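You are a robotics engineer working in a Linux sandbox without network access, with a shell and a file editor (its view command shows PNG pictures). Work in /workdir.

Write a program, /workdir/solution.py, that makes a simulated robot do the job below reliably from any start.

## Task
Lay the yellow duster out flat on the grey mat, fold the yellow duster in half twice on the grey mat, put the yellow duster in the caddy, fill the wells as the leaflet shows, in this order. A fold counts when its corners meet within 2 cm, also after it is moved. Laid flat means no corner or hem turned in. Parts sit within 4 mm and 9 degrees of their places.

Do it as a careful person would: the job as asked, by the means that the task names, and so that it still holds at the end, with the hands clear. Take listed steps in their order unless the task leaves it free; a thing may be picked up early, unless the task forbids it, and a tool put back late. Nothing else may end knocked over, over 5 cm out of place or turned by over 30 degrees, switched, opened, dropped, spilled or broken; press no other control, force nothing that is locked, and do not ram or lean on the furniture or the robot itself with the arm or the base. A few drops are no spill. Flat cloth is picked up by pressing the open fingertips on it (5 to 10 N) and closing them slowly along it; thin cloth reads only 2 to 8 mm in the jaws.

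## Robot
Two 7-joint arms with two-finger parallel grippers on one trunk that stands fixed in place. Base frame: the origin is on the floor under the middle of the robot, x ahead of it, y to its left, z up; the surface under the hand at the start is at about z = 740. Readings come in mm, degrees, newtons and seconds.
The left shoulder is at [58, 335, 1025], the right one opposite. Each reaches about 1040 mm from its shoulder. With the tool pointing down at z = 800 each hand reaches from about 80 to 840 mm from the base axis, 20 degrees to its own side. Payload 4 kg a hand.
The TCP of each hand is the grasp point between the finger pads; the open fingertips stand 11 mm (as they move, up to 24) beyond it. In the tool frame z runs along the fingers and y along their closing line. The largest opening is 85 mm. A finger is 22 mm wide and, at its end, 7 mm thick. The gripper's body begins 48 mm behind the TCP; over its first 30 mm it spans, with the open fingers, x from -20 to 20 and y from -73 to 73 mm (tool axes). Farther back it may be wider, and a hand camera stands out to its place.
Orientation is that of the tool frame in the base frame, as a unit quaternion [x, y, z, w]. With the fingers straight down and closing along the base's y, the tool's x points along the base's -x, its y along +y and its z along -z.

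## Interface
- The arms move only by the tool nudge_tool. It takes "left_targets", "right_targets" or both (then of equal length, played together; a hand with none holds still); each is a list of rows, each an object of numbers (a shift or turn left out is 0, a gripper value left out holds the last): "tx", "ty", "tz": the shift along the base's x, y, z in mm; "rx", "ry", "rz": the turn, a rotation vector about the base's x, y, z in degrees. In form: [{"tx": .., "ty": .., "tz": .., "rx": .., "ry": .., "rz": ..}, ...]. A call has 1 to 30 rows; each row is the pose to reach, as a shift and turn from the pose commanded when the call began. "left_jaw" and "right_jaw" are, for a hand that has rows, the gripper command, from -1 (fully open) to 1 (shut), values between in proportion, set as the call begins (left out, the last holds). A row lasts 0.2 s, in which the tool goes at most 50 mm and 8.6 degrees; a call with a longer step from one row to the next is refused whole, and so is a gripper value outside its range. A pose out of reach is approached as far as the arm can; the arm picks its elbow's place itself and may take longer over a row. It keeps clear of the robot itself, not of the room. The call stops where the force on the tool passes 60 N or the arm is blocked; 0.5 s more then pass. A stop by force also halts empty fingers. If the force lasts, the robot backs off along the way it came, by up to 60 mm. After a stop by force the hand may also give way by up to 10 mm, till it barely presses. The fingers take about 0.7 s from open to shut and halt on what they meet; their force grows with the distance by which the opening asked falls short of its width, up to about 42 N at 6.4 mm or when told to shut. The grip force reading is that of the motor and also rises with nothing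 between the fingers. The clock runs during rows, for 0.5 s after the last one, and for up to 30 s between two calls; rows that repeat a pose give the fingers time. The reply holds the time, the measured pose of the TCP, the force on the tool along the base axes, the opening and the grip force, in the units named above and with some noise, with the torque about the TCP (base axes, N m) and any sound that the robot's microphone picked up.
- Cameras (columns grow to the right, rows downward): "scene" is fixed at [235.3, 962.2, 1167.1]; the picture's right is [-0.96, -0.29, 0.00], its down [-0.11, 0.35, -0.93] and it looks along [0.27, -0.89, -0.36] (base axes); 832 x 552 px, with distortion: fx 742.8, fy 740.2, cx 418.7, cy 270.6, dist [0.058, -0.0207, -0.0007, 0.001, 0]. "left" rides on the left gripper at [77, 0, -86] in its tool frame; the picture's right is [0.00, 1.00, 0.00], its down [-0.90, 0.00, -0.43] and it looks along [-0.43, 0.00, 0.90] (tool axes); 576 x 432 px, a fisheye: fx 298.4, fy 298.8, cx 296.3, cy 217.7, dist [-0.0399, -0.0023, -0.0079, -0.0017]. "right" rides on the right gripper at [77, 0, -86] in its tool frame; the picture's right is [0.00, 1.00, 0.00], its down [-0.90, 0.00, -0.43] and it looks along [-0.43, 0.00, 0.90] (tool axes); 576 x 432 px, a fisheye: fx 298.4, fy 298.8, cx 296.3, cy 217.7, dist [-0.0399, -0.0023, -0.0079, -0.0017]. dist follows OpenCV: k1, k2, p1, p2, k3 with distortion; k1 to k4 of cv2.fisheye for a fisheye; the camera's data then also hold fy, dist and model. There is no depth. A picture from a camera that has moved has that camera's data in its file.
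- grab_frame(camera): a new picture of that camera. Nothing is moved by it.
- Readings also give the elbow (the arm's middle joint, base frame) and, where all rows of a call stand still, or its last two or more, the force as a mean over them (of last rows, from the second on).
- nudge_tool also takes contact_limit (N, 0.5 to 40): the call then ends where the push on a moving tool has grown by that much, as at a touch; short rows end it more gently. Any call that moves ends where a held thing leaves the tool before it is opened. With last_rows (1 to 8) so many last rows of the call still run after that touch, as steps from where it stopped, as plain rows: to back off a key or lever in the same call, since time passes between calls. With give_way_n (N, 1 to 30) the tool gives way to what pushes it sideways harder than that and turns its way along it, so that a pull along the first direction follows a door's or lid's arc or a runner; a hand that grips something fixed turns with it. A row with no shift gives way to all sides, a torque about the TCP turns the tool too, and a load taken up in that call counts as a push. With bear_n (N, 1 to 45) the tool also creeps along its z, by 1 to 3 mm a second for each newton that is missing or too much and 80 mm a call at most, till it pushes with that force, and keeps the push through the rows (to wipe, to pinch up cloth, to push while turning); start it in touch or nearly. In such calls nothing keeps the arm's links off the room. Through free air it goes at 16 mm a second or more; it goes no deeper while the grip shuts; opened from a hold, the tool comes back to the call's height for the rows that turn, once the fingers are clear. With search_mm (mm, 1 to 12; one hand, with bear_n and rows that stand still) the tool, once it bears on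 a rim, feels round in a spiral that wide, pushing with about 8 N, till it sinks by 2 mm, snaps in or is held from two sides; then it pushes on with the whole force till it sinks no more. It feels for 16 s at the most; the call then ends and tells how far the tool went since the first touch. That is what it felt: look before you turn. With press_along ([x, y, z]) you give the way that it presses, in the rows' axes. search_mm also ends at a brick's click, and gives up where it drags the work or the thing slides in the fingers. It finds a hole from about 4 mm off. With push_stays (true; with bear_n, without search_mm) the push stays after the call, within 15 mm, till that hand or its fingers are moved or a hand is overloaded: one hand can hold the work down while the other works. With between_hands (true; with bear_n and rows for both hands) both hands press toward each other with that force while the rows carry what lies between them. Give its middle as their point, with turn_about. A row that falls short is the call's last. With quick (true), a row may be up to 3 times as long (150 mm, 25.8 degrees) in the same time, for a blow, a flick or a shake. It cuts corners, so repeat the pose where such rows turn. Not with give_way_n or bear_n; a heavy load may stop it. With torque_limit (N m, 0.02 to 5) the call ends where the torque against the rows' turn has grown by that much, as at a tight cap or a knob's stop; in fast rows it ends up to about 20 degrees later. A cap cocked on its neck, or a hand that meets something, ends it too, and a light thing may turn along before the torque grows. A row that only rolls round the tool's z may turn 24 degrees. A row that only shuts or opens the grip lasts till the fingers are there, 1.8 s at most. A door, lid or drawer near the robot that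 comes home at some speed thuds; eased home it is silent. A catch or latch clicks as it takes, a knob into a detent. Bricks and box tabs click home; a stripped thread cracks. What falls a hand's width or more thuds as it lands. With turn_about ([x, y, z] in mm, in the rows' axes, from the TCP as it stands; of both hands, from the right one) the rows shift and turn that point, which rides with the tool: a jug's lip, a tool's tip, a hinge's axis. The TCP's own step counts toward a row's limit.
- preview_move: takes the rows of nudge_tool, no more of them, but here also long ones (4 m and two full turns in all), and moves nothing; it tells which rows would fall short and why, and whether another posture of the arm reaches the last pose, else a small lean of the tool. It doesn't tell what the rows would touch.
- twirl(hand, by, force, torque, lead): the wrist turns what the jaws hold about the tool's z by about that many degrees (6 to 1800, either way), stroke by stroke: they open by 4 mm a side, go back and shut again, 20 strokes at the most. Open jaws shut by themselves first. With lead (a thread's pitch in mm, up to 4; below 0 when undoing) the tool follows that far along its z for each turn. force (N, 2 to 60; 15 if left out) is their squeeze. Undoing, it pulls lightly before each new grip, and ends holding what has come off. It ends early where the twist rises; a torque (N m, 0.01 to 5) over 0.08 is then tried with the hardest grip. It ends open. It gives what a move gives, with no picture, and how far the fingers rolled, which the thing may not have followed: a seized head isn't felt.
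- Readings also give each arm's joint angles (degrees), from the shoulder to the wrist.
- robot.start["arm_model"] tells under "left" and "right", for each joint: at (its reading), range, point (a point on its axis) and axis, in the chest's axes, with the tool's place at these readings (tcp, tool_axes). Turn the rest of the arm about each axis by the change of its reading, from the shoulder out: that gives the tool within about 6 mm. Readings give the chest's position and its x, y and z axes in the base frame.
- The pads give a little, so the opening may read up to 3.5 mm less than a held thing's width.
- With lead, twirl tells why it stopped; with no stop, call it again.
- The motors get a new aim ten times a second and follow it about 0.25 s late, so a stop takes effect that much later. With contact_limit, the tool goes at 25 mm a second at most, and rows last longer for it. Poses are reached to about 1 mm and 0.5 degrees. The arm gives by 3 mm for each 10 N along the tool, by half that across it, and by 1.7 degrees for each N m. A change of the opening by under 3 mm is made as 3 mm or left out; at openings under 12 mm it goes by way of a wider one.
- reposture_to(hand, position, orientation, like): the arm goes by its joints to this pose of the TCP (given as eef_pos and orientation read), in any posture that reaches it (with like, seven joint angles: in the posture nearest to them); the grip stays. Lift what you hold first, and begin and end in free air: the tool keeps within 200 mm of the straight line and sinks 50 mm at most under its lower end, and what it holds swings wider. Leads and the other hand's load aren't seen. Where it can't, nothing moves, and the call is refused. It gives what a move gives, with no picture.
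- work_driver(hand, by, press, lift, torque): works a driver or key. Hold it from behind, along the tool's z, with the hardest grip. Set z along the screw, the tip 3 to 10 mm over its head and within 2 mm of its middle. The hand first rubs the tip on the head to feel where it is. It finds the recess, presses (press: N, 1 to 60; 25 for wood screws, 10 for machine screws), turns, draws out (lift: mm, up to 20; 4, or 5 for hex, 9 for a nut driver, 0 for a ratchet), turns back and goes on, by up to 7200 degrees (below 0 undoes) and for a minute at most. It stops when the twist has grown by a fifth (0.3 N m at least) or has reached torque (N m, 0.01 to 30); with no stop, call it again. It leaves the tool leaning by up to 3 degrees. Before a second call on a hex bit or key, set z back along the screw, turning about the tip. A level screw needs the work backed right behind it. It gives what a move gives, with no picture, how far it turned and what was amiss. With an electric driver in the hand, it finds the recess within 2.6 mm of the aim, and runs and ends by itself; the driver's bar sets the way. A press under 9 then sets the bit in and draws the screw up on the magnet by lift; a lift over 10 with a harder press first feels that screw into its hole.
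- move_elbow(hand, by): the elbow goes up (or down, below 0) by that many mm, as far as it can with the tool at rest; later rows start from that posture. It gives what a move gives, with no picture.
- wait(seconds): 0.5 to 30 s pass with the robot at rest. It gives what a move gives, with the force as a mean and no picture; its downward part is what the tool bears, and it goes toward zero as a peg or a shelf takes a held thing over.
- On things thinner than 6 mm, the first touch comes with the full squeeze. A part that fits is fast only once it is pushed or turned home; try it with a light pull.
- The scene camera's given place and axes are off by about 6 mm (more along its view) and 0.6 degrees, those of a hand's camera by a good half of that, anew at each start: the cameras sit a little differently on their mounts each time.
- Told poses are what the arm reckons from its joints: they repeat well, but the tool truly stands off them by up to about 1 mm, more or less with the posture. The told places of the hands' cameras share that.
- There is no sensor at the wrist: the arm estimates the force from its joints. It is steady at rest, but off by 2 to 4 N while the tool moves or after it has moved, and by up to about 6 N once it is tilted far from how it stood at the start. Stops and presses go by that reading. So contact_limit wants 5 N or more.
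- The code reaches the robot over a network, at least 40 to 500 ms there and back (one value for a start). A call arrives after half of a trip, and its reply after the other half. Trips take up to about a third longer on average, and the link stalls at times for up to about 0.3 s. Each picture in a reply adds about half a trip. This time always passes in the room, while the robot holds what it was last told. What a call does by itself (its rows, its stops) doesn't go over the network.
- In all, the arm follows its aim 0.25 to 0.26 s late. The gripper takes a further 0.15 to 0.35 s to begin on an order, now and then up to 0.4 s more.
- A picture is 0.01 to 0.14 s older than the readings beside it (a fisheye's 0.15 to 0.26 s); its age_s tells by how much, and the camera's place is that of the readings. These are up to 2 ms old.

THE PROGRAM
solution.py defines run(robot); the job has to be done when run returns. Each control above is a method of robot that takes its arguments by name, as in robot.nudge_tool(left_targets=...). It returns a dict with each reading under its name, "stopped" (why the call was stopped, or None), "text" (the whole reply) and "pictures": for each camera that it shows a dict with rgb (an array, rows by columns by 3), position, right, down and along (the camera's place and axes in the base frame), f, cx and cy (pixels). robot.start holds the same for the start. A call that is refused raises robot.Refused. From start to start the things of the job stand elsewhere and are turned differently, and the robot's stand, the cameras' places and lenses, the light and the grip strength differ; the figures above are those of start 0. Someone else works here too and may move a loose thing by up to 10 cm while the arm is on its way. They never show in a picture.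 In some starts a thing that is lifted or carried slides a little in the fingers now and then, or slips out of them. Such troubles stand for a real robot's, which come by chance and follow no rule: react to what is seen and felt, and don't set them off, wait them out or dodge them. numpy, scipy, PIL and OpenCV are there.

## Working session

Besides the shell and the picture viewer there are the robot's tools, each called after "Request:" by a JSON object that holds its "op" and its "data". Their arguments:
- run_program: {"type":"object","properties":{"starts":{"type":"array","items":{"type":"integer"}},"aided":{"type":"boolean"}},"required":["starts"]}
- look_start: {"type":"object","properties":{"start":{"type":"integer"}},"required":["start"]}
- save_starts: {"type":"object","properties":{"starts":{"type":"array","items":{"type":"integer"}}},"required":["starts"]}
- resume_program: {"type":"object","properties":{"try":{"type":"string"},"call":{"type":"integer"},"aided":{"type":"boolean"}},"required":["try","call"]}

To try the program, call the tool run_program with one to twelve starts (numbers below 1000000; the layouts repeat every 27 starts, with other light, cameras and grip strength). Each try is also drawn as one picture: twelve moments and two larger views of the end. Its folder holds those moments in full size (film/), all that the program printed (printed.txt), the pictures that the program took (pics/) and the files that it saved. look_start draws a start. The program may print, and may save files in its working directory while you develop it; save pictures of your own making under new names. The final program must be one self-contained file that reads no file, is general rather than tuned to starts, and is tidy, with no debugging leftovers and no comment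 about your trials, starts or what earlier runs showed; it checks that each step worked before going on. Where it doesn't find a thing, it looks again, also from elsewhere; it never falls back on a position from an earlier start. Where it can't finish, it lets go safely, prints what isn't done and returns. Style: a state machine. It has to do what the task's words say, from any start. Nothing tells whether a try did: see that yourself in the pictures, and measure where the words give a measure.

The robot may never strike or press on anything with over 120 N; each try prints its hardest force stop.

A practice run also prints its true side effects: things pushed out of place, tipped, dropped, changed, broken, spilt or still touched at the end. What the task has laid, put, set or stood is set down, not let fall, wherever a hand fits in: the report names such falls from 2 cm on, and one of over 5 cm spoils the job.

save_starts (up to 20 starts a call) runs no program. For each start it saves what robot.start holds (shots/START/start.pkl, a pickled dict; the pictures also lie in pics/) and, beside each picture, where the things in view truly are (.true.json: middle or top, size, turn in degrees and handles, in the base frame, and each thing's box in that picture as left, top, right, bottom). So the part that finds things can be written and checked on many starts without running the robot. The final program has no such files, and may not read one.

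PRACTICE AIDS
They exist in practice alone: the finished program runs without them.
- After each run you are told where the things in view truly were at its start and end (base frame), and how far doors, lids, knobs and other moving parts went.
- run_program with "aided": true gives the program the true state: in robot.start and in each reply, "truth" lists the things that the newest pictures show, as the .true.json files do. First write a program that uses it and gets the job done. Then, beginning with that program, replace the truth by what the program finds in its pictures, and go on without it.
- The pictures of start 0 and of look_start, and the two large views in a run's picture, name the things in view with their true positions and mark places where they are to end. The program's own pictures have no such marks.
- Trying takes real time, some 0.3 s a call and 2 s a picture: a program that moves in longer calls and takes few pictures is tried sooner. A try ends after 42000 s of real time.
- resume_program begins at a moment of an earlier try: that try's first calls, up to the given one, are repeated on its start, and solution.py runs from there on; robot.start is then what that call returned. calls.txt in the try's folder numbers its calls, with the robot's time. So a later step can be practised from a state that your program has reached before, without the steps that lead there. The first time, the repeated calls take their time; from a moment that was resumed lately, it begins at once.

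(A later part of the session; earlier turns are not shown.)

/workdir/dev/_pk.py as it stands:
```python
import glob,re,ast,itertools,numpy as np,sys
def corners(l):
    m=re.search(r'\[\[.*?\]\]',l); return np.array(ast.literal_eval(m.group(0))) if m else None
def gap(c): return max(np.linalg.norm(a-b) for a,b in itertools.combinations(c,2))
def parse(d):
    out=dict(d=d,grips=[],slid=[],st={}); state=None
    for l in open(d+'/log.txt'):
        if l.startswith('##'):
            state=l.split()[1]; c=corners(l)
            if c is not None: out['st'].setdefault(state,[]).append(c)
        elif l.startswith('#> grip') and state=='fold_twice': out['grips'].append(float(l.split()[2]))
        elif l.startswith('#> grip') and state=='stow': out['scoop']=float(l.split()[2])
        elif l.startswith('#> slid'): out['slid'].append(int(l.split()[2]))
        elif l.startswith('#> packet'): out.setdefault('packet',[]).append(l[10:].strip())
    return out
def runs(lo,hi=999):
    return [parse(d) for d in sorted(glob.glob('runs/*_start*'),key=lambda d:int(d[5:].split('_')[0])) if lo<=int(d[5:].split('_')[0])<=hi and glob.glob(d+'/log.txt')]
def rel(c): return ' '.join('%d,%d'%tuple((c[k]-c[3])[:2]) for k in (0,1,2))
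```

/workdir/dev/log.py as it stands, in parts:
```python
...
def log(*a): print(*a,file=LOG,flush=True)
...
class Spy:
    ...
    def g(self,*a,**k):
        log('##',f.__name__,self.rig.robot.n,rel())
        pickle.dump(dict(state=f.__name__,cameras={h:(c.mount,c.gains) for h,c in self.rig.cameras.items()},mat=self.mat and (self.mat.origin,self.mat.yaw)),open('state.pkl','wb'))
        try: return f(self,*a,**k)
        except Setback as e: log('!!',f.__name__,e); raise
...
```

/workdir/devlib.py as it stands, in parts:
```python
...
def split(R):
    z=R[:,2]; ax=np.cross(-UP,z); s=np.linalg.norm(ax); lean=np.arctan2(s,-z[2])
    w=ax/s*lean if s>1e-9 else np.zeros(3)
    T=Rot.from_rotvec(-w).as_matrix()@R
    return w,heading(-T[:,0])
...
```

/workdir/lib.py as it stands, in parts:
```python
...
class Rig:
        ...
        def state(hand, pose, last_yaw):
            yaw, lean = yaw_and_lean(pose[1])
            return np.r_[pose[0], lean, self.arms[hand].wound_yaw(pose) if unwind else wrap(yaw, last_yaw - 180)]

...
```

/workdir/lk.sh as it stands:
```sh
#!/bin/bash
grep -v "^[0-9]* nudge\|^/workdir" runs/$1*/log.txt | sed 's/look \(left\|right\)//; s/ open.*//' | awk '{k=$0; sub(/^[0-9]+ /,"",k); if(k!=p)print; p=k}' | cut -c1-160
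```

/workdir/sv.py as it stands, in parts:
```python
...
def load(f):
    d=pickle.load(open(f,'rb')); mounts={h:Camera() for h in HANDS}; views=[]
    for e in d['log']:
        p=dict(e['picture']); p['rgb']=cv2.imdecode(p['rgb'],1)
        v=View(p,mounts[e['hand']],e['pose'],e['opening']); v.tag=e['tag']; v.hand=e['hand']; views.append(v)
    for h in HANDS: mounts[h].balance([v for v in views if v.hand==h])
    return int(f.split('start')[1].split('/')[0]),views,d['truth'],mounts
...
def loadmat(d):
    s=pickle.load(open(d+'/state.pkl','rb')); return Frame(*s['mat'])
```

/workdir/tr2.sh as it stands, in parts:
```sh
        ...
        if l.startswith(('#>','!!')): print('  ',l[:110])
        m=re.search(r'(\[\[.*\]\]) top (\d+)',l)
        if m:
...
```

```bash
cd /workdir && python - <<'E'
exec(open('dev/_pk.py').read())
import collections
by=collections.defaultdict(list)
for r in runs(105):
    n=int(r['d'][5:].split('_')[0])
    if r['grips']:
        s=r['st']; c=(s.get('released') or s.get('smooth_packet') or [None])[0]
        by[n].append((r['grips'][-1], None if c is None else int((c[2]-c[3])[1]), None if c is None else int((c[1]-c[3])[1]), r['d'].split('start')[1]))
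for n,v in by.items(): print(n, sorted(v,key=lambda t:t[0]))
E
```

```text
106 [(3.7, -8, -12, '401')]
107 [(1.5, 146, 15, '428'), (1.7, 166, -11, '435'), (2.0, 26, 77, '433'), (2.0, -7, -23, '417'), (2.1, 105, 80, '414'), (2.3, 1, -4, '415'), (2.3, 118, 56, '412'), (2.7, 97, 41, '413'), (3.1, -7, -11, '416'), (3.4, -4, -7, '411'), (3.6, -6, -17, '418'), (3.6, -8, -14, '423')]
108 [(2.0, 137, 85, '412')]
109 [(2.0, 183, 72, '412')]
110 [(0.0, None, None, '412')]
111 [(0.0, None, None, '412')]
112 [(2.3, 74, -12, '412')]
113 [(3.6, 10, -2, '412')]
114 [(3.0, 2, -19, '401'), (3.1, 10, -9, '415'), (3.1, 0, -12, '416'), (3.3, 0, -9, '414'), (3.4, 3, -8, '411'), (3.5, 7, -3, '408'), (3.6, 5, -19, '418'), (3.6, 6, -1, '412'), (4.0, 5, -5, '433'), (4.0, 4, -3, '435'), (4.1, 4, -8, '413'), (4.4, 5, -18, '423')]
115 [(2.8, 3, -13, '418'), (3.2, -7, -20, '449'), (3.2, 1, -4, '453'), (3.2, -12, -15, '454'), (3.2, -3, -10, '438'), (3.3, -6, -13, '401'), (3.3, 1, -7, '458'), (3.6, -4, -12, '432'), (3.6, 0, -7, '423'), (3.9, 4, -10, '414'), (4.3, -6, -14, '443'), (10.4, -15, -11, '446')]
116 [(3.2, -8, -15, '562'), (3.2, -9, -17, '540'), (3.2, -5, -12, '503'), (3.4, 0, -11, '543'), (3.5, -2, -12, '535'), (3.6, 0, -10, '513'), (3.6, 3, -5, '557'), (3.6, -1, -14, '486'), (3.7, -1, -12, '508'), (4.1, -3, -12, '489'), (4.4, -3, -10, '530'), (8.5, 7, 4, '516')]
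121 [(1.9, 216, 51, '704'), (2.4, -6, -7, '706'), (3.2, 0, -10, '716'), (3.3, -6, -18, '718'), (3.5, 1, -8, '702'), (3.6, 3, -4, '714'), (3.6, 2, -9, '708'), (4.0, 0, -9, '722'), (4.8, 5, -1, '720'), (6.1, -2, -12, '710'), (8.7, 2, -3, '712'), (10.8, 166, 8, '724')]
123 [(2.4, -13, -21, '724')]
125 [(1.9, -55, -13, '724'), (2.4, -1, -18, '735'), (2.4, -42, -53, '733'), (2.9, 2, -3, '732'), (3.1, -3, -11, '734'), (3.4, -13, -25, '704'), (3.5, 2, -15, '707'), (3.6, -4, -17, '730'), (3.6, 5, -3, '703'), (3.6, -3, -10, '731'), (3.7, 7, -2, '706'), (4.0, 0, -7, '723')]
127 [(2.7, 27, 20, '747'), (3.1, -4, -11, '751'), (3.2, 7, -8, '757'), (3.5, 1, -10, '748'), (3.5, 1, -7, '746'), (3.6, -1, -13, '750'), (3.6, 3, -3, '754'), (3.6, 3, -3, '755'), (3.7, 3, -3, '753'), (4.0, 4, -6, '752'), (4.0, 3, -6, '749'), (7.3, 5, -5, '756')]
129 [(2.2, 56, 52, '765'), (2.3, 73, 73, '767'), (2.4, 61, 66, '769'), (2.5, 0, -18, '764'), (2.7, 6, -11, '761'), (2.9, 95, 55, '766'), (3.1, -4, -12, '763'), (3.2, 17, 1, '760'), (3.4, -7, -24, '758'), (3.5, 7, -3, '768'), (3.7, 0, -6, '762'), (3.9, 1, -9, '759')]
130 [(2.3, 170, 58, '772'), (2.8, 68, 65, '770'), (3.1, -1, -14, '773'), (3.1, 5, -5, '774'), (3.2, -1, -9, '776'), (3.3, 0, -6, '778'), (3.4, -7, -21, '777'), (3.5, 1, -6, '771'), (3.5, 5, -4, '781'), (3.6, 5, -4, '779'), (4.0, 5, -10, '780'), (4.1, 5, -8, '775')]
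```

```bash
cd /workdir && for s in 772 770 775 781; do echo == $s; awk '/^## fold_twice/{f=1} f{print} /^## smooth_packet/{if(f) exit}' runs/130_start$s/log.txt | sed 's/ q\[[^]]*\]//g' | cut -c1-150 | sed -n '1,24p'; done; diff dev/src_116/h_cloth.py dev/src_125/h_cloth.py | head -150
```

```text
== 772
## fold_twice 114 [[1, -150, 1], [-2, 150, 4], [-3, 154, 1], [0, -142, 1]] top 13 open 0.53
115 nudge t256 l p[450, 137, 884] F[1, -1, 2] w50.4 g0  
116 nudge t260 r p[511, -117, 811] F[-1, 0, 0] w0.0 g18  
117 nudge t262 r p[510, -117, 772] F[0, 1, -1] w0.0 g18  
118 nudge t263 r p[510, -117, 770] F[-2, -1, 8] w0.0 g18  
119 nudge t264 r p[510, -117, 770] F[-2, 0, 7] w0.0 g18  
120 nudge t266 l p[449, 118, 768] F[0, -2, -1] w50.4 g0  
121 nudge t267 l p[449, 117, 766] F[-2, -2, 8] w51.2 g2  
122 nudge t269 l p[450, 118, 766] F[0, 4, 8] w43.9 g3  
123 nudge t270 l p[450, 114, 768] F[0, 6, 8] w36.0 g4  
124 nudge t272 l p[449, 110, 769] F[-1, 2, 9] w26.8 g3  
125 nudge t273 l p[450, 106, 769] F[1, 3, 9] w18.5 g3  
126 nudge t275 l p[450, 103, 769] F[1, 5, 8] w11.6 g3  
127 nudge t281 l p[450, 98, 770] F[1, 5, 8] w3.2 g4  
128 nudge t282 l p[449, 96, 770] F[2, 2, 3] w3.2 g5  
129 nudge t283 l p[448, 95, 771] F[0, -2, 0] w2.9 g4  
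130 nudge t285 l p[448, 95, 772] F[0, -2, 1] w4.0 g1  
131 nudge t286 l p[448, 95, 772] F[1, -2, 0] w2.3 g23  
132 look left [[0, -151, 2], [-24, 143, 1], [-29, 151, 1], [0, -142, 1]] top 27 open 0.47
#> grip 2.3 0.0
133 nudge t288 r p[510, -118, 795] F[-1, 1, -1] w0.0 g19  
134 nudge t291 r p[521, -369, 994] F[-1, 0, 0] w0.0 g18  
135 nudge t298 l p[448, -106, 820] F[1, 1, -1] w2.3 g23  
136 nudge t299 l p[447, -124, 797] F[1, -1, -1] w2.3 g23  
== 770
## fold_twice 127 [[-21, -159, 2], [-30, 140, 3], [-27, 143, 1], [-22, -151, 1]] top 13 open 0.52
128 nudge t252 l p[522, 24, 884] F[1, 0, 1] w50.0 g0  
129 nudge t256 r p[602, -219, 811] F[-1, -1, 1] w0.0 g17  
130 nudge t257 r p[603, -219, 773] F[0, 0, 0] w0.0 g17  
131 nudge t258 r p[602, -219, 770] F[-2, -2, 8] w0.0 g17  
132 nudge t259 r p[602, -219, 770] F[-2, -2, 8] w0.0 g17  
133 nudge t261 l p[523, 4, 768] F[1, 1, 1] w50.0 g0  
134 nudge t262 l p[523, 4, 766] F[0, 2, 7] w50.8 g1  
135 nudge t264 l p[523, 5, 767] F[-3, 7, 8] w44.8 g5  
136 nudge t265 l p[524, 1, 768] F[0, 6, 7] w36.5 g4  
137 nudge t266 l p[525, -1, 769] F[0, 9, 8] w28.0 g5  
138 nudge t268 l p[525, -5, 769] F[0, 6, 10] w19.5 g3  
139 nudge t269 l p[525, -12, 769] F[3, 2, 4] w11.2 g6  
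140 nudge t275 l p[526, -16, 769] F[2, 6, 10] w2.8 g10  
141 nudge t276 l p[524, -18, 769] F[2, 3, 3] w2.8 g11  
142 nudge t277 l p[524, -18, 771] F[2, 2, 0] w2.8 g10  
143 nudge t278 l p[524, -18, 772] F[0, 0, 0] w4.0 g1  
144 nudge t280 l p[524, -18, 772] F[0, 0, 0] w2.8 g22  
145 look left [[-21, -159, 1], [-52, 133, 2], [-49, 140, 1], [-21, -151, 1]] top 24 open 0.46
#> grip 2.8 0.0
146 nudge t281 r p[602, -220, 795] F[0, 0, 0] w0.0 g17  
147 nudge t285 r p[660, -459, 994] F[0, -1, 0] w0.0 g18  
148 nudge t292 l p[541, -210, 819] F[2, 1, 1] w2.8 g22  
149 nudge t293 l p[541, -227, 799] F[1, 2, 0] w2.8 g21  
== 775
## fold_twice 120 [[-2, -153, 1], [5, 147, 5], [3, 150, 1], [-1, -145, 1]] top 12 open 0.52
121 nudge t240 l p[467, 145, 884] F[-1, 0, 1] w49.6 g0  
122 nudge t244 r p[525, -109, 811] F[0, -1, 1] w0.0 g25  
123 nudge t245 r p[525, -111, 773] F[0, 0, -1] w0.0 g25  
124 nudge t246 r p[525, -110, 770] F[-1, 0, 8] w0.0 g25  
125 nudge t247 r p[525, -110, 770] F[-1, 0, 8] w0.0 g25  
126 nudge t249 l p[467, 124, 768] F[-1, 0, 2] w49.6 g0  
127 nudge t250 l p[466, 124, 766] F[-1, 2, 6] w50.0 g1  
128 nudge t252 l p[467, 123, 767] F[0, 5, 6] w44.0 g2  
129 nudge t253 l p[467, 120, 768] F[0, 6, 6] w34.8 g3  
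130 nudge t254 l p[467, 116, 768] F[-1, 7, 7] w27.8 g2  
131 nudge t256 l p[467, 113, 769] F[-1, 8, 6] w20.0 g2  
132 nudge t262 l p[467, 110, 769] F[-2, 6, 7] w12.6 g1  
133 nudge t264 l p[467, 103, 769] F[0, 6, 7] w4.1 g31  
134 nudge t265 l p[466, 101, 770] F[0, 3, 1] w4.1 g31  
135 nudge t266 l p[465, 101, 773] F[0, 0, -1] w4.1 g31  
136 look left [[-1, -154, 1], [-14, 144, 2], [-18, 150, 1], [0, -145, 1]] top 24 open 0.47
#> grip 4.1 0.0
137 nudge t267 r p[524, -111, 796] F[0, 0, -2] w0.0 g25  
138 nudge t270 r p[537, -360, 995] F[1, 1, 0] w0.0 g25  
139 nudge t276 l p[463, -97, 819] F[-3, 1, 3] w3.7 g31  
140 nudge t278 l p[461, -115, 799] F[-2, 2, 0] w3.7 g30  
141 nudge t279 l p[462, -118, 798] F[0, 0, 2] w43.7 g0  
142 nudge t282 l p[459, -175, 798] F[-2, 3, 0] w43.7 g0  
== 781
## fold_twice 130 [[3, -153, 1], [1, 148, 5], [1, 149, 1], [1, -144, 1]] top 12 open 0.53
131 nudge t257 l p[461, 151, 885] F[0, -2, 1] w50.3 g0  
132 nudge t261 r p[524, -99, 811] F[1, -2, 0] w0.0 g25  
133 nudge t262 r p[523, -100, 773] F[-1, -2, 0] w0.0 g26  
134 nudge t264 r p[523, -100, 769] F[-2, -2, 9] w0.0 g26  
135 nudge t264 r p[523, -100, 769] F[-2, -2, 7] w0.0 g25  
136 nudge t266 l p[460, 131, 768] F[-2, 0, 1] w50.3 g0  
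137 nudge t267 l p[460, 131, 766] F[-2, 1, 7] w50.3 g1  
138 nudge t269 l p[461, 131, 767] F[-2, 5, 8] w43.7 g4  
139 nudge t270 l p[462, 128, 768] F[0, 6, 8] w34.7 g3  
140 nudge t272 l p[461, 124, 769] F[0, 5, 7] w25.7 g2  
141 nudge t273 l p[461, 121, 769] F[-1, 4, 8] w17.6 g2  
142 nudge t274 l p[461, 116, 769] F[-1, 4, 7] w11.7 g4  
143 nudge t276 l p[461, 111, 769] F[0, 3, 7] w3.9 g32  
144 nudge t277 l p[460, 108, 769] F[1, 0, 1] w3.5 g32  
145 nudge t278 l p[459, 108, 772] F[1, 0, -1] w3.5 g31  
146 look left [[3, -153, 1], [-14, 142, 3], [-17, 147, 1], [2, -144, 1]] top 21 open 0.48
#> grip 3.5 0.0
147 nudge t279 r p[523, -100, 796] F[0, -1, -1] w0.0 g25  
148 nudge t282 r p[540, -349, 994] F[0, 0, -1] w0.0 g26  
149 nudge t289 l p[462, -89, 820] F[0, 1, 3] w3.5 g32  
150 nudge t290 l p[462, -108, 798] F[0, 0, 1] w3.5 g31  
151 nudge t291 l p[462, -111, 798] F[0, 1, 2] w43.7 g0  
152 nudge t294 l p[461, -167, 798] F[0, 1, 1] w43.7 g0  
4d3
< DRAG, HANG = 40, 150
10a10
> SIDE_CORNERS = {"right": {LEFT: 3, RIGHT: 0}, "left": {LEFT: 2, RIGHT: 1}, "near": {LEFT: 2, RIGHT: 3}, "far": {LEFT: 1, RIGHT: 0}}
245a246
>         self.park(LEFT)
263c264,265
<         self.flat, self.stretches, self.folds = False, 0, 0
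---
>         self.flat, self.stretches, self.folds, self.lays = False, 0, 0, self.lays + 1
>         self.pulls = [("right", [0, -18, 0]), ("left", [0, 0, 0])]
266,268d267
<     def note(self, *a):
<         pass
< 
270c269
<         """Go on to fold if the duster lies square and flat."""
---
>         """Go on to fold if the duster lies square and flat. If a few pulls do not make it so, lay it anew."""
277c276,278
<         if self.stretches > 1 and min(sides) > DUSTER - 10 and max(patch.hollows(corners)) < 15 and np.abs(corners).max() < MAT_HALF - 12:
---
>         least = 0.931 - 0.004 * self.lays - 0.003 * max(self.stretches - 2, 0)
>         whole = min(sides) > DUSTER - 10 and max(patch.hollows(corners)) < 15 and patch.area > least * DUSTER ** 2
>         if not self.pulls and whole and np.abs(corners).max() < MAT_HALF - 12:
280,295c281,283
<         if self.stretches > 15:
<             raise Setback("the duster does not come flat")
<         return self.untuck if self.stretches % 4 == 3 and min(sides) < DUSTER - 20 else self.stretch
< 
<     def untuck(self):
<         """Drag the cloth away from the corner that is missing most: what is tucked under there stays behind."""
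<         corners = np.array(self.duster.corners(0))
<         before, across, after = (np.roll(corners, k, 0) for k in (1, 2, 3))
<         k = np.argmin(np.abs(norm(before - across) - DUSTER) + np.abs(norm(after - across) - DUSTER)
<                       + np.abs(norm(after - before) - DUSTER * np.sqrt(2)))
<         place = before[k] + after[k] - across[k]
<         depth, way = min(norm(corners[k] - place), 60), unit(unit(corners[k] - place) - CORNER_WAYS[k])
<         self.note("untuck", k, round(depth), way.round(2))
<         self.stretches += 1
<         self.rig.tug({LEFT if place[1] > 0 else RIGHT: (self.mat.world(place + way * (2 * depth + 30)), way * (1.3 * depth + 25) @ self.mat.axes)})
<         return self.check_flat
---
>         if self.stretches == 0 and sides[3] < DUSTER - 10:
>             self.pulls = [("far", [55, 0, 0]), ("near", [0, 0, 0])] + self.pulls
>         return self.stretch if self.stretches < 6 else self.lay_flat
298c286
<         """Draw the two corners of a side to their places. The first pull, at the right side, unrolls the left hem."""
---
>         """Draw the two corners of a side to their places, or beyond them to unroll the hem of the opposite side."""
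301,305c289,290
<         sides = [{LEFT: 3, RIGHT: 0}, {LEFT: 2, RIGHT: 1}, {LEFT: 2, RIGHT: 3}, {LEFT: 1, RIGHT: 0}]
<         if self.stretches == 0:
<             gaps[:, 1] -= 18
<         pair = sides[self.stretches] if self.stretches < 2 else max(
<             sides, key=lambda pair: sum(norm(gaps[k]) + gaps[k] @ CORNER_WAYS[k] for k in pair.values()))
---
>         worst = max(SIDE_CORNERS, key=lambda side: sum(norm(gaps[k]) + gaps[k] @ CORNER_WAYS[k] for k in SIDE_CORNERS[side].values()))
>         side, beyond = self.pulls.pop(0) if self.pulls else (worst, 0)
307c292,293
<         self.rig.tug({hand: (self.mat.world(corners[k] - CORNER_WAYS[k] * 18), gaps[k] @ self.mat.axes) for hand, k in pair.items()})
---
>         self.rig.tug({hand: (self.mat.world(corners[k] - CORNER_WAYS[k] * 18), (gaps[k] + beyond) @ self.mat.axes)
>                       for hand, k in SIDE_CORNERS[side].items()})
336c322
<         hung, pulls = (-45 - DRAG, HANG), []
---
>         hung, pulls = (-85, 178), []
342c328
<         rig.carry(path((-25 - DRAG, 136), (-3 - DRAG, 116), (39 - DRAG, 76), (85 - DRAG, 28), (101 - DRAG, 10), (126, 9)), step=10)
---
>         rig.carry(path((-65, 136), (-43, 116), (-1, 76), (45, 28), (61, 10), (126, 9)), step=10)
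380c366
<         y, left_x = (y, left_x) if clear > 0.015 and fits and y < -1 and abs(left_x) < 45 else (0, 4)
---
>         y, left_x = (y, left_x) if clear > 0.015 and fits and y < -2 and -12 < left_x < 20 else (0, 4)
382,383c368,369
<         right_x = right_x if clear > 0.028 and right_x > -25 else 6
<         shifts = {LEFT: np.array([-1.15 * left_x, -5.5 - y, 0]), RIGHT: np.array([-1 - right_x, -5.5 - y, 0])}
---
>         right_x = right_x if clear > 0.028 and -14 < right_x < 12 else 6
>         shifts = {LEFT: np.array([-1.15 * left_x, -4.5 - y, 0]), RIGHT: np.array([-2 - right_x, -4.5 - y, 0])}
391a378,384
>     def has_all_layers(self, edge):
>         """Whether the left hand's grip is as thick as the layers, and has left the mat bare where their edge was."""
>         view = self.rig.look(LEFT)
>         tint, clear = view.sample(grid(self.mat, edge[0] + np.arange(-10, 11), edge[1] - np.arange(6, 23), 1), view.tint, view.clear)
>         self.note("grip", self.rig.opening(LEFT), (is_yellow(tint) * clear).mean())
>         return 1.6 < self.rig.opening(LEFT) < 9.5 and (is_yellow(tint) * clear).mean() < 0.3
> 
404,405c397
<             self.note("grip", rig.opening(LEFT))
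<             if last or rig.opening(LEFT) > 2.9:
---
>             if last or self.has_all_layers(start):
407a400
>             start, goal = start + [6, 0, 0], goal + [6, 0, 0]
411c404
<         start, goal = start - [0, TAB, 0], goal + [0, TAB - 7, 0]
---
>         start, goal = start - [0, TAB, 0], goal + [0, TAB - 6, 0]
445,447d437
<     def patted(self):
<         pass
< 
489c479
<         """See that the duster lies folded in the bay. If its top layer has slid, it looks longer: then draw that back."""
---
>         """See that the duster lies folded in the bay, and smooth its top layer back: the longer it looks, the more that has slid."""
496,498c486,488
<         slid = 2 * (patch.span(90, hem - 35, hem - 8) - DUSTER / 2 + 2)
<         self.note("slid", round(slid))
<         if slid > 16 and not self.tugs:
---
>         slid = np.clip(2 * patch.span(90, hem - 35, hem - 8) - DUSTER - 6, 6, 30)
>         self.note("slid", round(2 * patch.span(90, hem - 35, hem - 8) - DUSTER + 4))
>         if not self.tugs:
501c491
<             rig.pat(LEFT, point, bay.tool(135), -min(slid + 2, 40) * (bay.ey + 0.3 * bay.ex))
---
>             rig.pat(LEFT, point, bay.tool(135), -slid * bay.ey)
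529c519
<         self.folds, self.stretches = 0, 2
---
>         self.folds, self.stretches, self.pulls = 0, 2, []
```

```bash
cd /workdir && cat > dev/_sw.py <<'E'
exec(open('dev/_pk.py').read())
def sweeps(lo,hi=999):
  out=[]
  for r in runs(lo,hi):
    L=open(r['d']+'/log.txt').read().split('\n')
    idx=[i for i,l in enumerate(L) if l.startswith('## fold_twice')]
    if not idx: continue
    seg=[]
    for l in L[idx[0]+1:]:
        if l.startswith('#> grip') or l.startswith('##'): break
        seg.append(l)
    lw=[(float(m.group(3)),int(m.group(4)),ast.literal_eval(m.group(1)),ast.literal_eval(m.group(2))) for l in seg for m in [re.search(r' l p(\[.*?\]) F(\[.*?\]) w([\d.]+) g(-?\d+)',l)] if m]
    rg=[int(m.group(1)) for l in seg for m in [re.search(r' r p.*? g(-?\d+)',l)] if m]
    k=next((i for i,x in enumerate(lw) if x[0]<10.9 and i>7),None)
    if k is None: continue
    s=r['st']; c=(s.get('released') or s.get('smooth_packet') or [None])[0]
    look=[l for l in seg if ' look ' in l]
    top=re.search(r'top (\d+)',look[-1]).group(1) if look and 'top' in look[-1] else '-'
    c0=s['fold_twice'][0]; cl=corners(look[-1]) if look else None
    out.append(dict(d=r['d'][5:].replace('start',''),rg=rg[-1] if rg else 0,first=lw[k][:2],last=lw[-1][:2],tight=lw[k][1]<12,top=top,drawn=None if cl is None else [int((cl-c0)[j][0]) for j in (1,2)],res=None if c is None else (int((c[1]-c[3])[1]),int((c[2]-c[3])[1])),n=len(r['grips']),fy=[x[3][1] for x in lw[3:k+1]]))
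  return out
E
python - <<'E'
exec(open('dev/_sw.py').read())
S=sweeps(114)
for s in sorted(S,key=lambda s:(not s['tight'],s['last'][0])):
    if s['tight'] or s['last'][0]<3.2 or s['last'][0]>5: print(s['d'],s['rg'],s['first'],s['last'],'T' if s['tight'] else '',s['top'],s['drawn'],s['res'],s['n'])
print(len(S),sum(s['tight'] for s in S))
print('rg tight',sorted(s['rg'] for s in S if s['tight']))
print('rg not',sorted(s['rg'] for s in S if not s['tight']))
E
```

```text
121_704 32 (2.7, 8) (1.5, 41) T - None (51, 216) 3
125_724 16 (4.3, 2) (1.9, 20) T 31 [-13, -36] (-13, -55) 1
129_765 28 (4.8, 7) (2.2, 35) T 27 [-21, -23] (52, 56) 1
129_767 25 (3.2, 9) (2.3, 32) T 28 [-22, -21] (73, 73) 1
130_772 18 (3.2, 4) (2.3, 23) T 27 [-22, -26] (58, 170) 1
121_706 28 (4.4, 8) (2.4, 34) T - None (-7, -6) 3
125_733 20 (4.4, 5) (2.4, 26) T 27 [-16, -13] (-53, -42) 1
129_764 36 (2.8, 7) (2.5, 45) T 29 [-21, -21] (-18, 0) 1
127_747 26 (3.1, 8) (2.7, 31) T 27 [-22, -18] (20, 27) 1
130_770 17 (2.8, 10) (2.8, 22) T 24 [-22, -22] (65, 68) 1
116_562 24 (4.8, 7) (3.2, 29) T 25 [-27, -20] (-15, -8) 1
116_540 32 (4.9, 10) (3.2, 40) T 27 [-14, -21] (-17, -9) 1
130_776 31 (4.0, 10) (3.2, 39) T 25 [-15, -18] (-9, -1) 1
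121_718 16 (3.5, 11) (3.3, 21) T - None (-18, -6) 1
130_778 36 (4.5, 9) (3.3, 45) T 21 [-15, -18] (-6, 0) 1
129_758 23 (4.9, 5) (3.4, 29) T 28 [-24, -29] (-24, -7) 1
121_708 16 (7.2, 10) (3.6, 20) T - None (-9, 2) 1
125_723 19 (6.1, 11) (4.0, 24) T 22 [-15, -20] (-7, 0) 1
121_720 21 (5.5, 6) (4.8, 4) T - None (-1, 5) 1
115_418 20 (2.4, 25) (2.4, 25)  30 [-21, -31] (-13, 3) 3
116_489 31 (3.1, 38) (2.7, 39)  24 [-11, -21] (-12, -3) 2
129_761 25 (2.7, 30) (2.7, 30)  30 [-35, -22] (-11, 6) 1
115_446 23 (9.6, 28) (2.9, 29)  21 [-19, -33] (-11, -15) 2
125_732 35 (3.1, 44) (2.9, 44)  21 [-10, -19] (-3, 2) 1
129_766 34 (2.9, 42) (2.9, 43)  25 [-19, -22] (55, 95) 1
125_734 32 (3.1, 42) (3.1, 42)  23 [-12, -19] (-11, -3) 1
127_751 36 (3.1, 44) (3.1, 44)  22 [-12, -18] (-11, -4) 1
129_763 33 (3.1, 41) (3.1, 41)  25 [-14, -17] (-12, -4) 1
130_773 27 (3.6, 34) (3.1, 34)  28 [-30, -21] (-14, -1) 1
130_774 34 (3.6, 43) (3.1, 43)  26 [-15, -20] (-5, 5) 1
121_710 33 (6.5, 18) (6.1, 16)  - None (-12, -2) 1
127_756 25 (7.7, 20) (7.3, 18)  24 [-17, -17] (-5, 5) 1
116_516 29 (9.2, 33) (8.5, 32)  27 [-11, -15] (4, 7) 1
121_712 34 (9.2, 41) (8.7, 40)  - None (-3, 2) 1
125_735 21 (9.9, 24) (9.5, 24)  44 [-16, -15] (-18, -1) 2
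129_769 23 (10.3, 26) (10.3, 26)  41 [-21, -16] (66, 61) 2
121_724 16 (10.8, 19) (10.8, 19)  - None (8, 166) 1
84 19
rg tight [16, 16, 16, 17, 18, 19, 20, 21, 23, 24, 25, 26, 28, 28, 31, 32, 32, 36, 36]
rg not [16, 16, 16, 17, 18, 19, 19, 20, 20, 21, 21, 21, 22, 22, 22, 22, 22, 23, 23, 23, 24, 24, 24, 24, 25, 25, 25, 25, 25, 25, 25, 25, 26, 26, 27, 27, 27, 27, 28, 29, 29, 29, 29, 30, 31, 31, 32, 32, 33, 33, 33, 33, 34, 34, 34, 34, 35, 35, 35, 36, 36, 36, 36, 36, 36]
```

```bash
cd /workdir && cat > dev/_sv2.py <<'E'
import pickle,cv2,numpy as np,re,glob
def look_after(d,tag,nth=0):
    L=open(d+'/log.txt').read().split('\n'); st=None; out=[]
    for i,l in enumerate(L):
        if l.startswith('## ') and not l.startswith('## released'): st=l.split()[1]
        if st=='fold_twice' and l.startswith(tag): out.append(int(L[i-1].split()[0]))
    return out[nth]
def img(d,n,h='l'):
    p=pickle.load(open('%s/view%03d%s.pkl'%(d,n,h),'rb'))['picture']; return cv2.imdecode(p['rgb'],1)[...,::-1].copy()
def sheet(ds,tag,box,cols,scale,out='v/a.png'):
    ims=[]
    for d in ds:
        d='runs/'+d.replace('_','_start'); im=img(d,look_after(d,tag))[box[1]:box[3],box[0]:box[2]]
        im=cv2.resize(im,None,fx=scale,fy=scale,interpolation=cv2.INTER_CUBIC); cv2.putText(im,d[5:],(4,16),0,0.5,(0,0,255),1); ims.append(im)
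    while len(ims)%cols: ims.append(ims[0]*0)
    cv2.imwrite(out,np.vstack([np.hstack(ims[i:i+cols]) for i in range(0,len(ims),cols)]))
E
python - <<'E'
exec(open('dev/_sv2.py').read())
sheet(['130_772','130_770','129_767','129_765','130_775','130_781','130_779','130_771'],'#> grip',(216,130,376,330),4,2.4)
E
```

```text
(no output)
```

View /workdir/v/a.png

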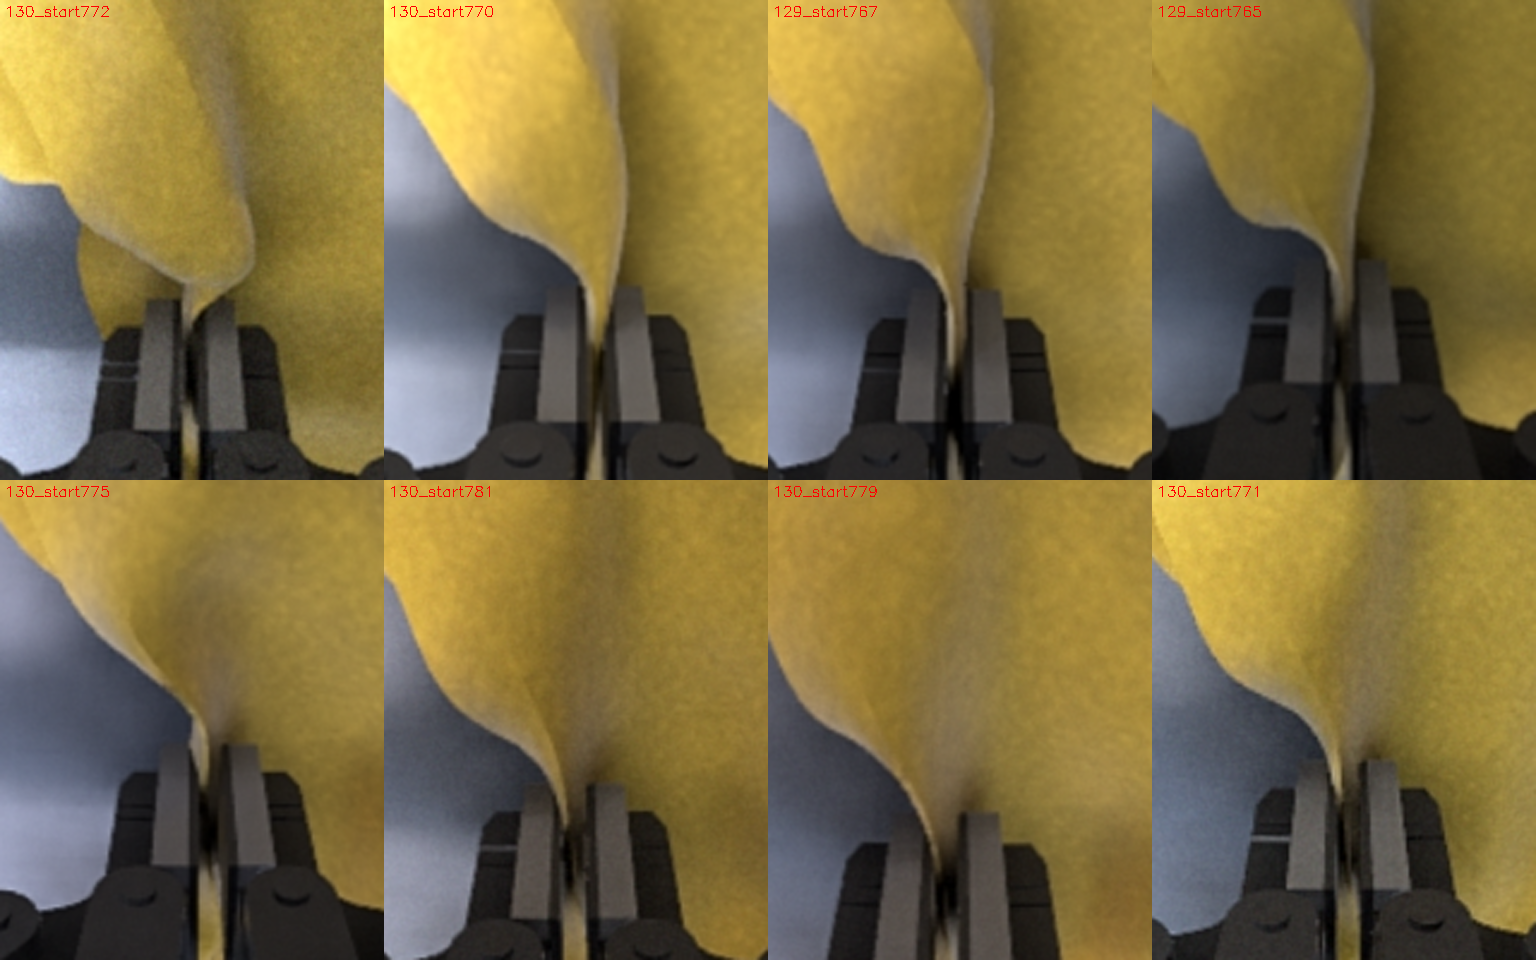

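```bash
cd /workdir && python - <<'E'
exec(open('dev/_sw.py').read())
import pickle
rows=[]
S={s['d']:s for s in sweeps(114)}
for r in runs(114):
    key=r['d'][5:].replace('start','')
    if key not in S or S[key]['top']=='-': continue
    L=open(r['d']+'/log.txt').read().split('\n')
    i=[i for i,l in enumerate(L) if l.startswith('## fold_twice')][0]
    o,yaw=pickle.load(open(r['d']+'/state.pkl','rb'))['mat']
    a=np.radians(yaw); R=np.array([[np.cos(a),np.sin(a),0],[-np.sin(a),np.cos(a),0],[0,0,1]])
    lw=[R@(np.array(ast.literal_eval(m.group(1)))-o) for l in L[i+1:i+22] for m in [re.search(r' l p(\[.*?\]) F',l)] if m]
    c=r['st']['fold_twice'][0]; p=lw[2]; s=S[key]
    rows.append((s['last'][0],key,'x from hem %.0f %.0f  y from c1 %.0f c2 %.0f'%(c[1,0]-p[0],c[2,0]-p[0],c[1,1]-p[1],c[2,1]-p[1]),'z',round(p[2],1),'c1z',c[1,2],'mat',o[:2].round().astype(int).tolist(),'T' if s['tight'] else '',s['top'],s['res'],s['fy']))
for r in sorted(rows): print(*r)
E
```

```text
1.9 125_724 x from hem 98 84  y from c1 -3 c2 32 z 22.0 c1z 2 mat [594, -123] T 31 (-13, -55) [5, 4, 6, 8, 7, 5]
2.2 129_765 x from hem 84 84  y from c1 18 c2 21 z 22.0 c1z 4 mat [588, -143] T 27 (52, 56) [7, 6, 8, 7, 7, 5]
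2.3 129_767 x from hem 85 86  y from c1 18 c2 21 z 22.0 c1z 6 mat [596, -100] T 28 (73, 73) [6, 8, 7, 7, 6, 6]
2.3 130_772 x from hem 87 86  y from c1 17 c2 21 z 22.0 c1z 4 mat [533, -19] T 27 (58, 170) [4, 6, 2, 3, 5, 5]
2.4 115_418 x from hem 85 86  y from c1 23 c2 24 z 22.0 c1z 7 mat [592, -6]  30 (-13, 3) [6, 6, 5, 5, 5, 4]
2.4 125_733 x from hem 89 86  y from c1 -0 c2 5 z 22.0 c1z 5 mat [637, -36] T 27 (-53, -42) [5, -2, 7, 4, 3, 6]
2.5 129_764 x from hem 87 86  y from c1 13 c2 16 z 22.0 c1z 4 mat [633, -7] T 29 (-18, 0) [4, 5, 5, 4, 3, 4]
2.7 116_489 x from hem 84 82  y from c1 13 c2 20 z 22.0 c1z 5 mat [489, -52]  24 (-12, -3) [7, 6, 4, 5, 4, 3]
2.7 127_747 x from hem 87 87  y from c1 14 c2 18 z 22.0 c1z 5 mat [533, -101] T 27 (20, 27) [5, 6, 7, 6, 5, 4]
2.7 129_761 x from hem 87 87  y from c1 18 c2 19 z 22.0 c1z 5 mat [533, -9]  30 (-11, 6) [7, 6, 8, 6, 7, 6]
2.8 130_770 x from hem 81 84  y from c1 19 c2 22 z 22.0 c1z 3 mat [641, -111] T 24 (65, 68) [7, 6, 9, 6, 2, 6]
2.9 115_446 x from hem 84 61  y from c1 9 c2 27 z 21.0 c1z 1 mat [640, -109]  21 (-11, -15) [5, 7, 8, 7, 6, 6]
2.9 125_732 x from hem 82 83  y from c1 12 c2 18 z 22.0 c1z 5 mat [489, -52]  21 (-3, 2) [7, 9, 8, 6, 6, 6]
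2.9 129_766 x from hem 82 87  y from c1 20 c2 20 z 22.0 c1z 5 mat [499, -66]  25 (55, 95) [8, 10, 7, 9, 8, 7]
3.1 125_734 x from hem 89 88  y from c1 14 c2 20 z 21.0 c1z 4 mat [531, -8]  23 (-11, -3) [8, 10, 8, 6, 6, 8]
3.1 127_751 x from hem 87 86  y from c1 12 c2 17 z 22.0 c1z 5 mat [593, -124]  22 (-11, -4) [7, 8, 10, 8, 7, 5]
3.1 129_763 x from hem 87 82  y from c1 15 c2 21 z 22.0 c1z 4 mat [482, -51]  25 (-12, -4) [6, 9, 9, 5, 5, 5]
3.1 130_773 x from hem 85 87  y from c1 16 c2 20 z 22.0 c1z 4 mat [495, -170]  28 (-14, -1) [7, 7, 6, 8, 8, 5]
3.1 130_774 x from hem 84 84  y from c1 16 c2 20 z 22.0 c1z 5 mat [533, -102]  26 (-5, 5) [5, 9, 7, 2, 4, 5]
3.2 115_438 x from hem 84 84  y from c1 12 c2 18 z 22.0 c1z 5 mat [541, -152]  25 (-10, -3) [7, 5, 6, 5, 6, 3]
3.2 115_449 x from hem 88 87  y from c1 12 c2 16 z 22.0 c1z 4 mat [495, -170]  22 (-20, -7) [5, 7, 0, 5, 6, 5]
3.2 115_453 x from hem 86 87  y from c1 17 c2 22 z 21.0 c1z 8 mat [588, -125]  21 (-4, 1) [6, 8, 7, 6, 7, 5]
3.2 115_454 x from hem 85 82  y from c1 14 c2 20 z 22.0 c1z 4 mat [594, -124]  24 (-15, -12) [7, 6, 5, 7, 4, 5]
3.2 116_503 x from hem 88 87  y from c1 16 c2 21 z 22.0 c1z 2 mat [496, -171]  20 (-12, -5) [4, 8, 6, 7, 6, 7]
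3.2 116_540 x from hem 88 87  y from c1 14 c2 19 z 22.0 c1z 5 mat [545, -170] T 27 (-17, -9) [1, 5, 7, 5, 5, 5, 6]
3.2 116_562 x from hem 85 82  y from c1 14 c2 17 z 22.0 c1z 2 mat [594, -124] T 25 (-15, -8) [5, 7, 6, 6, 4, 6]
3.2 127_757 x from hem 84 86  y from c1 18 c2 22 z 22.0 c1z 4 mat [445, -8]  22 (-8, 7) [5, 6, 3, 7, 4, 5]
3.2 129_760 x from hem 86 84  y from c1 14 c2 16 z 21.0 c1z 7 mat [636, -35]  21 (1, 17) [6, 4, 1, 7, 3, 4]
3.2 130_776 x from hem 87 86  y from c1 14 c2 18 z 21.0 c1z 6 mat [542, 11] T 25 (-9, -1) [7, 5, 6, 7, 6, 2]
3.3 115_401 x from hem 86 84  y from c1 17 c2 21 z 22.0 c1z 3 mat [445, 0]  25 (-13, -6) [-1, 3, 6, 6, 7, 5, 7]
3.3 115_458 x from hem 85 84  y from c1 15 c2 20 z 22.0 c1z 11 mat [544, -118]  21 (-7, 1) [4, 4, 6, 5, 4, 5]
3.3 130_778 x from hem 86 86  y from c1 16 c2 19 z 22.0 c1z 6 mat [595, -123] T 21 (-6, 0) [5, 7, 7, 7, 7, 5]
3.4 116_543 x from hem 87 86  y from c1 18 c2 23 z 22.0 c1z 5 mat [488, -52]  23 (-11, 0) [2, 5, 8, 8, 2, 6]
3.4 125_704 x from hem 86 84  y from c1 16 c2 20 z 22.0 c1z 4 mat [545, -110]  22 (-25, -13) [6, 10, -1, 4, 5, 3]
3.4 129_758 x from hem 88 86  y from c1 16 c2 18 z 22.0 c1z 6 mat [545, -109] T 28 (-24, -7) [7, 8, 7, 7, 4, 6]
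3.4 130_777 x from hem 86 88  y from c1 18 c2 21 z 21.0 c1z 4 mat [588, -124]  24 (-21, -7) [7, 7, 8, 9, 8, 6]
3.5 116_535 x from hem 84 86  y from c1 15 c2 20 z 22.0 c1z 5 mat [594, -123]  23 (-12, -2) [3, 4, 4, 5, 4, 3]
3.5 125_707 x from hem 87 87  y from c1 19 c2 23 z 22.0 c1z 4 mat [533, -8]  23 (-15, 2) [5, 6, 4, 6, 6, 6]
3.5 127_746 x from hem 87 87  y from c1 14 c2 19 z 22.0 c1z 4 mat [495, -170]  22 (-7, 1) [4, 4, 4, 4, 5, 3]
3.5 127_748 x from hem 87 86  y from c1 15 c2 16 z 21.0 c1z 5 mat [545, -10]  26 (-10, 1) [6, 6, 6, 7, 6, 6]
3.5 129_768 x from hem 87 89  y from c1 19 c2 20 z 22.0 c1z 4 mat [491, -23]  21 (-3, 7) [7, 6, 6, 8, 6, 6]
3.5 130_771 x from hem 87 85  y from c1 17 c2 19 z 22.0 c1z 6 mat [432, -72]  23 (-6, 1) [10, 8, 7, 8, 11, 7]
3.5 130_781 x from hem 88 88  y from c1 19 c2 20 z 22.0 c1z 5 mat [545, 0]  21 (-4, 5) [5, 6, 5, 4, 4, 3]
3.6 115_423 x from hem 84 82  y from c1 15 c2 19 z 22.0 c1z 5 mat [532, -101]  20 (-7, 0) [8, 8, 9, 9, 8, 8]
3.6 115_432 x from hem 89 87  y from c1 12 c2 15 z 22.0 c1z 4 mat [544, -170]  21 (-12, -4) [5, 7, 7, 8, 7, 6]
3.6 116_486 x from hem 86 86  y from c1 18 c2 20 z 22.0 c1z 5 mat [546, -170]  21 (-14, -1) [6, 9, 7, 8, 8, 6]
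3.6 116_513 x from hem 85 81  y from c1 12 c2 16 z 21.0 c1z 5 mat [545, -169]  26 (-10, 0) [6, 7, 7, 6, 5, 5]
3.6 116_557 x from hem 86 85  y from c1 15 c2 20 z 22.0 c1z 5 mat [495, -170]  23 (-5, 3) [7, 9, -2, 9, 6, 5]
3.6 125_703 x from hem 88 90  y from c1 14 c2 18 z 22.0 c1z 7 mat [445, -8]  21 (-3, 5) [-1, 4, -2, 6, 4, 3, 3]
3.6 125_730 x from hem 87 83  y from c1 13 c2 20 z 22.0 c1z 4 mat [444, -8]  27 (-17, -4) [4, 7, 9, 8, 9, 4]
3.6 125_731 x from hem 84 84  y from c1 17 c2 21 z 22.0 c1z 6 mat [546, -110]  22 (-10, -3) [7, 9, 10, 11, 8, 8]
3.6 127_750 x from hem 86 87  y from c1 23 c2 22 z 21.0 c1z 8 mat [588, -124]  23 (-13, -1) [7, 8, 9, 7, 7, 7]
3.6 127_754 x from hem 86 84  y from c1 17 c2 20 z 22.0 c1z 7 mat [544, -2]  21 (-3, 3) [8, 2, 4, 6, 5, 8]
3.6 127_755 x from hem 84 84  y from c1 16 c2 21 z 22.0 c1z 6 mat [543, -118]  21 (-3, 3) [4, 8, 8, 6, 7, 6]
3.6 130_779 x from hem 87 86  y from c1 15 c2 20 z 22.0 c1z 4 mat [446, 0]  23 (-4, 5) [3, 6, 5, 8, 4, 2]
3.7 116_508 x from hem 87 87  y from c1 15 c2 20 z 22.0 c1z 5 mat [594, -124]  23 (-12, -1) [6, 7, 5, 8, 6, 5]
3.7 125_706 x from hem 87 86  y from c1 17 c2 20 z 22.0 c1z 5 mat [636, -36]  21 (-2, 7) [7, 8, 8, 8, 6, 6]
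3.7 127_753 x from hem 85 86  y from c1 16 c2 21 z 22.0 c1z 4 mat [503, 1]  21 (-3, 3) [6, 9, 8, 6, 6, 6]
3.7 129_762 x from hem 85 86  y from c1 20 c2 24 z 22.0 c1z 5 mat [541, -152]  21 (-6, 0) [3, 4, 6, 5, 4, 5]
3.9 115_414 x from hem 80 82  y from c1 18 c2 24 z 22.0 c1z 5 mat [588, -142]  24 (-10, 4) [8, 5, 6, 6, 5, 6]
3.9 129_759 x from hem 83 83  y from c1 15 c2 21 z 22.0 c1z 4 mat [487, -52]  24 (-9, 1) [6, 7, 5, 5, 6, 4]
4.0 125_723 x from hem 83 87  y from c1 17 c2 22 z 22.0 c1z 2 mat [588, -125] T 22 (-7, 0) [9, 8, 10, 9, 10, 8]
4.0 127_749 x from hem 90 89  y from c1 14 c2 17 z 22.0 c1z 6 mat [543, 9]  21 (-6, 3) [6, 7, 7, 5, 6, 4]
4.0 127_752 x from hem 87 87  y from c1 14 c2 18 z 22.0 c1z 5 mat [445, -1]  21 (-6, 4) [9, 8, 9, 10, 7, 6]
4.0 130_780 x from hem 87 86  y from c1 13 c2 19 z 22.0 c1z 3 mat [502, 2]  23 (-10, 5) [6, 7, 10, 6, 5, 4]
4.1 130_775 x from hem 88 86  y from c1 15 c2 18 z 22.0 c1z 5 mat [546, -10]  24 (-8, 5) [5, 6, 7, 8, 6, 6]
4.3 115_443 x from hem 86 85  y from c1 16 c2 22 z 22.0 c1z 5 mat [595, -101]  22 (-14, -6) [7, 7, 6, 6, 5, 6]
4.4 116_530 x from hem 87 86  y from c1 15 c2 20 z 22.0 c1z 6 mat [496, -170]  22 (-10, -3) [5, 8, 8, 8, 6, 7]
7.3 127_756 x from hem 87 85  y from c1 13 c2 17 z 21.0 c1z 6 mat [544, -169]  24 (-5, 5) [6, 3, 6, 8, 6, 5]
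8.5 116_516 x from hem 86 87  y from c1 17 c2 21 z 22.0 c1z 6 mat [488, -52]  27 (4, 7) [6, 7, 6, 6, 6, 4]
9.5 125_735 x from hem 87 86  y from c1 16 c2 21 z 22.0 c1z 4 mat [541, -152]  44 (-18, -1) [1, 6, 6, 6, 4, 4, 5]
10.3 129_769 x from hem 88 87  y from c1 18 c2 20 z 22.0 c1z 7 mat [592, -7]  41 (66, 61) [7, 0, 4, 2, 6, 6]
```

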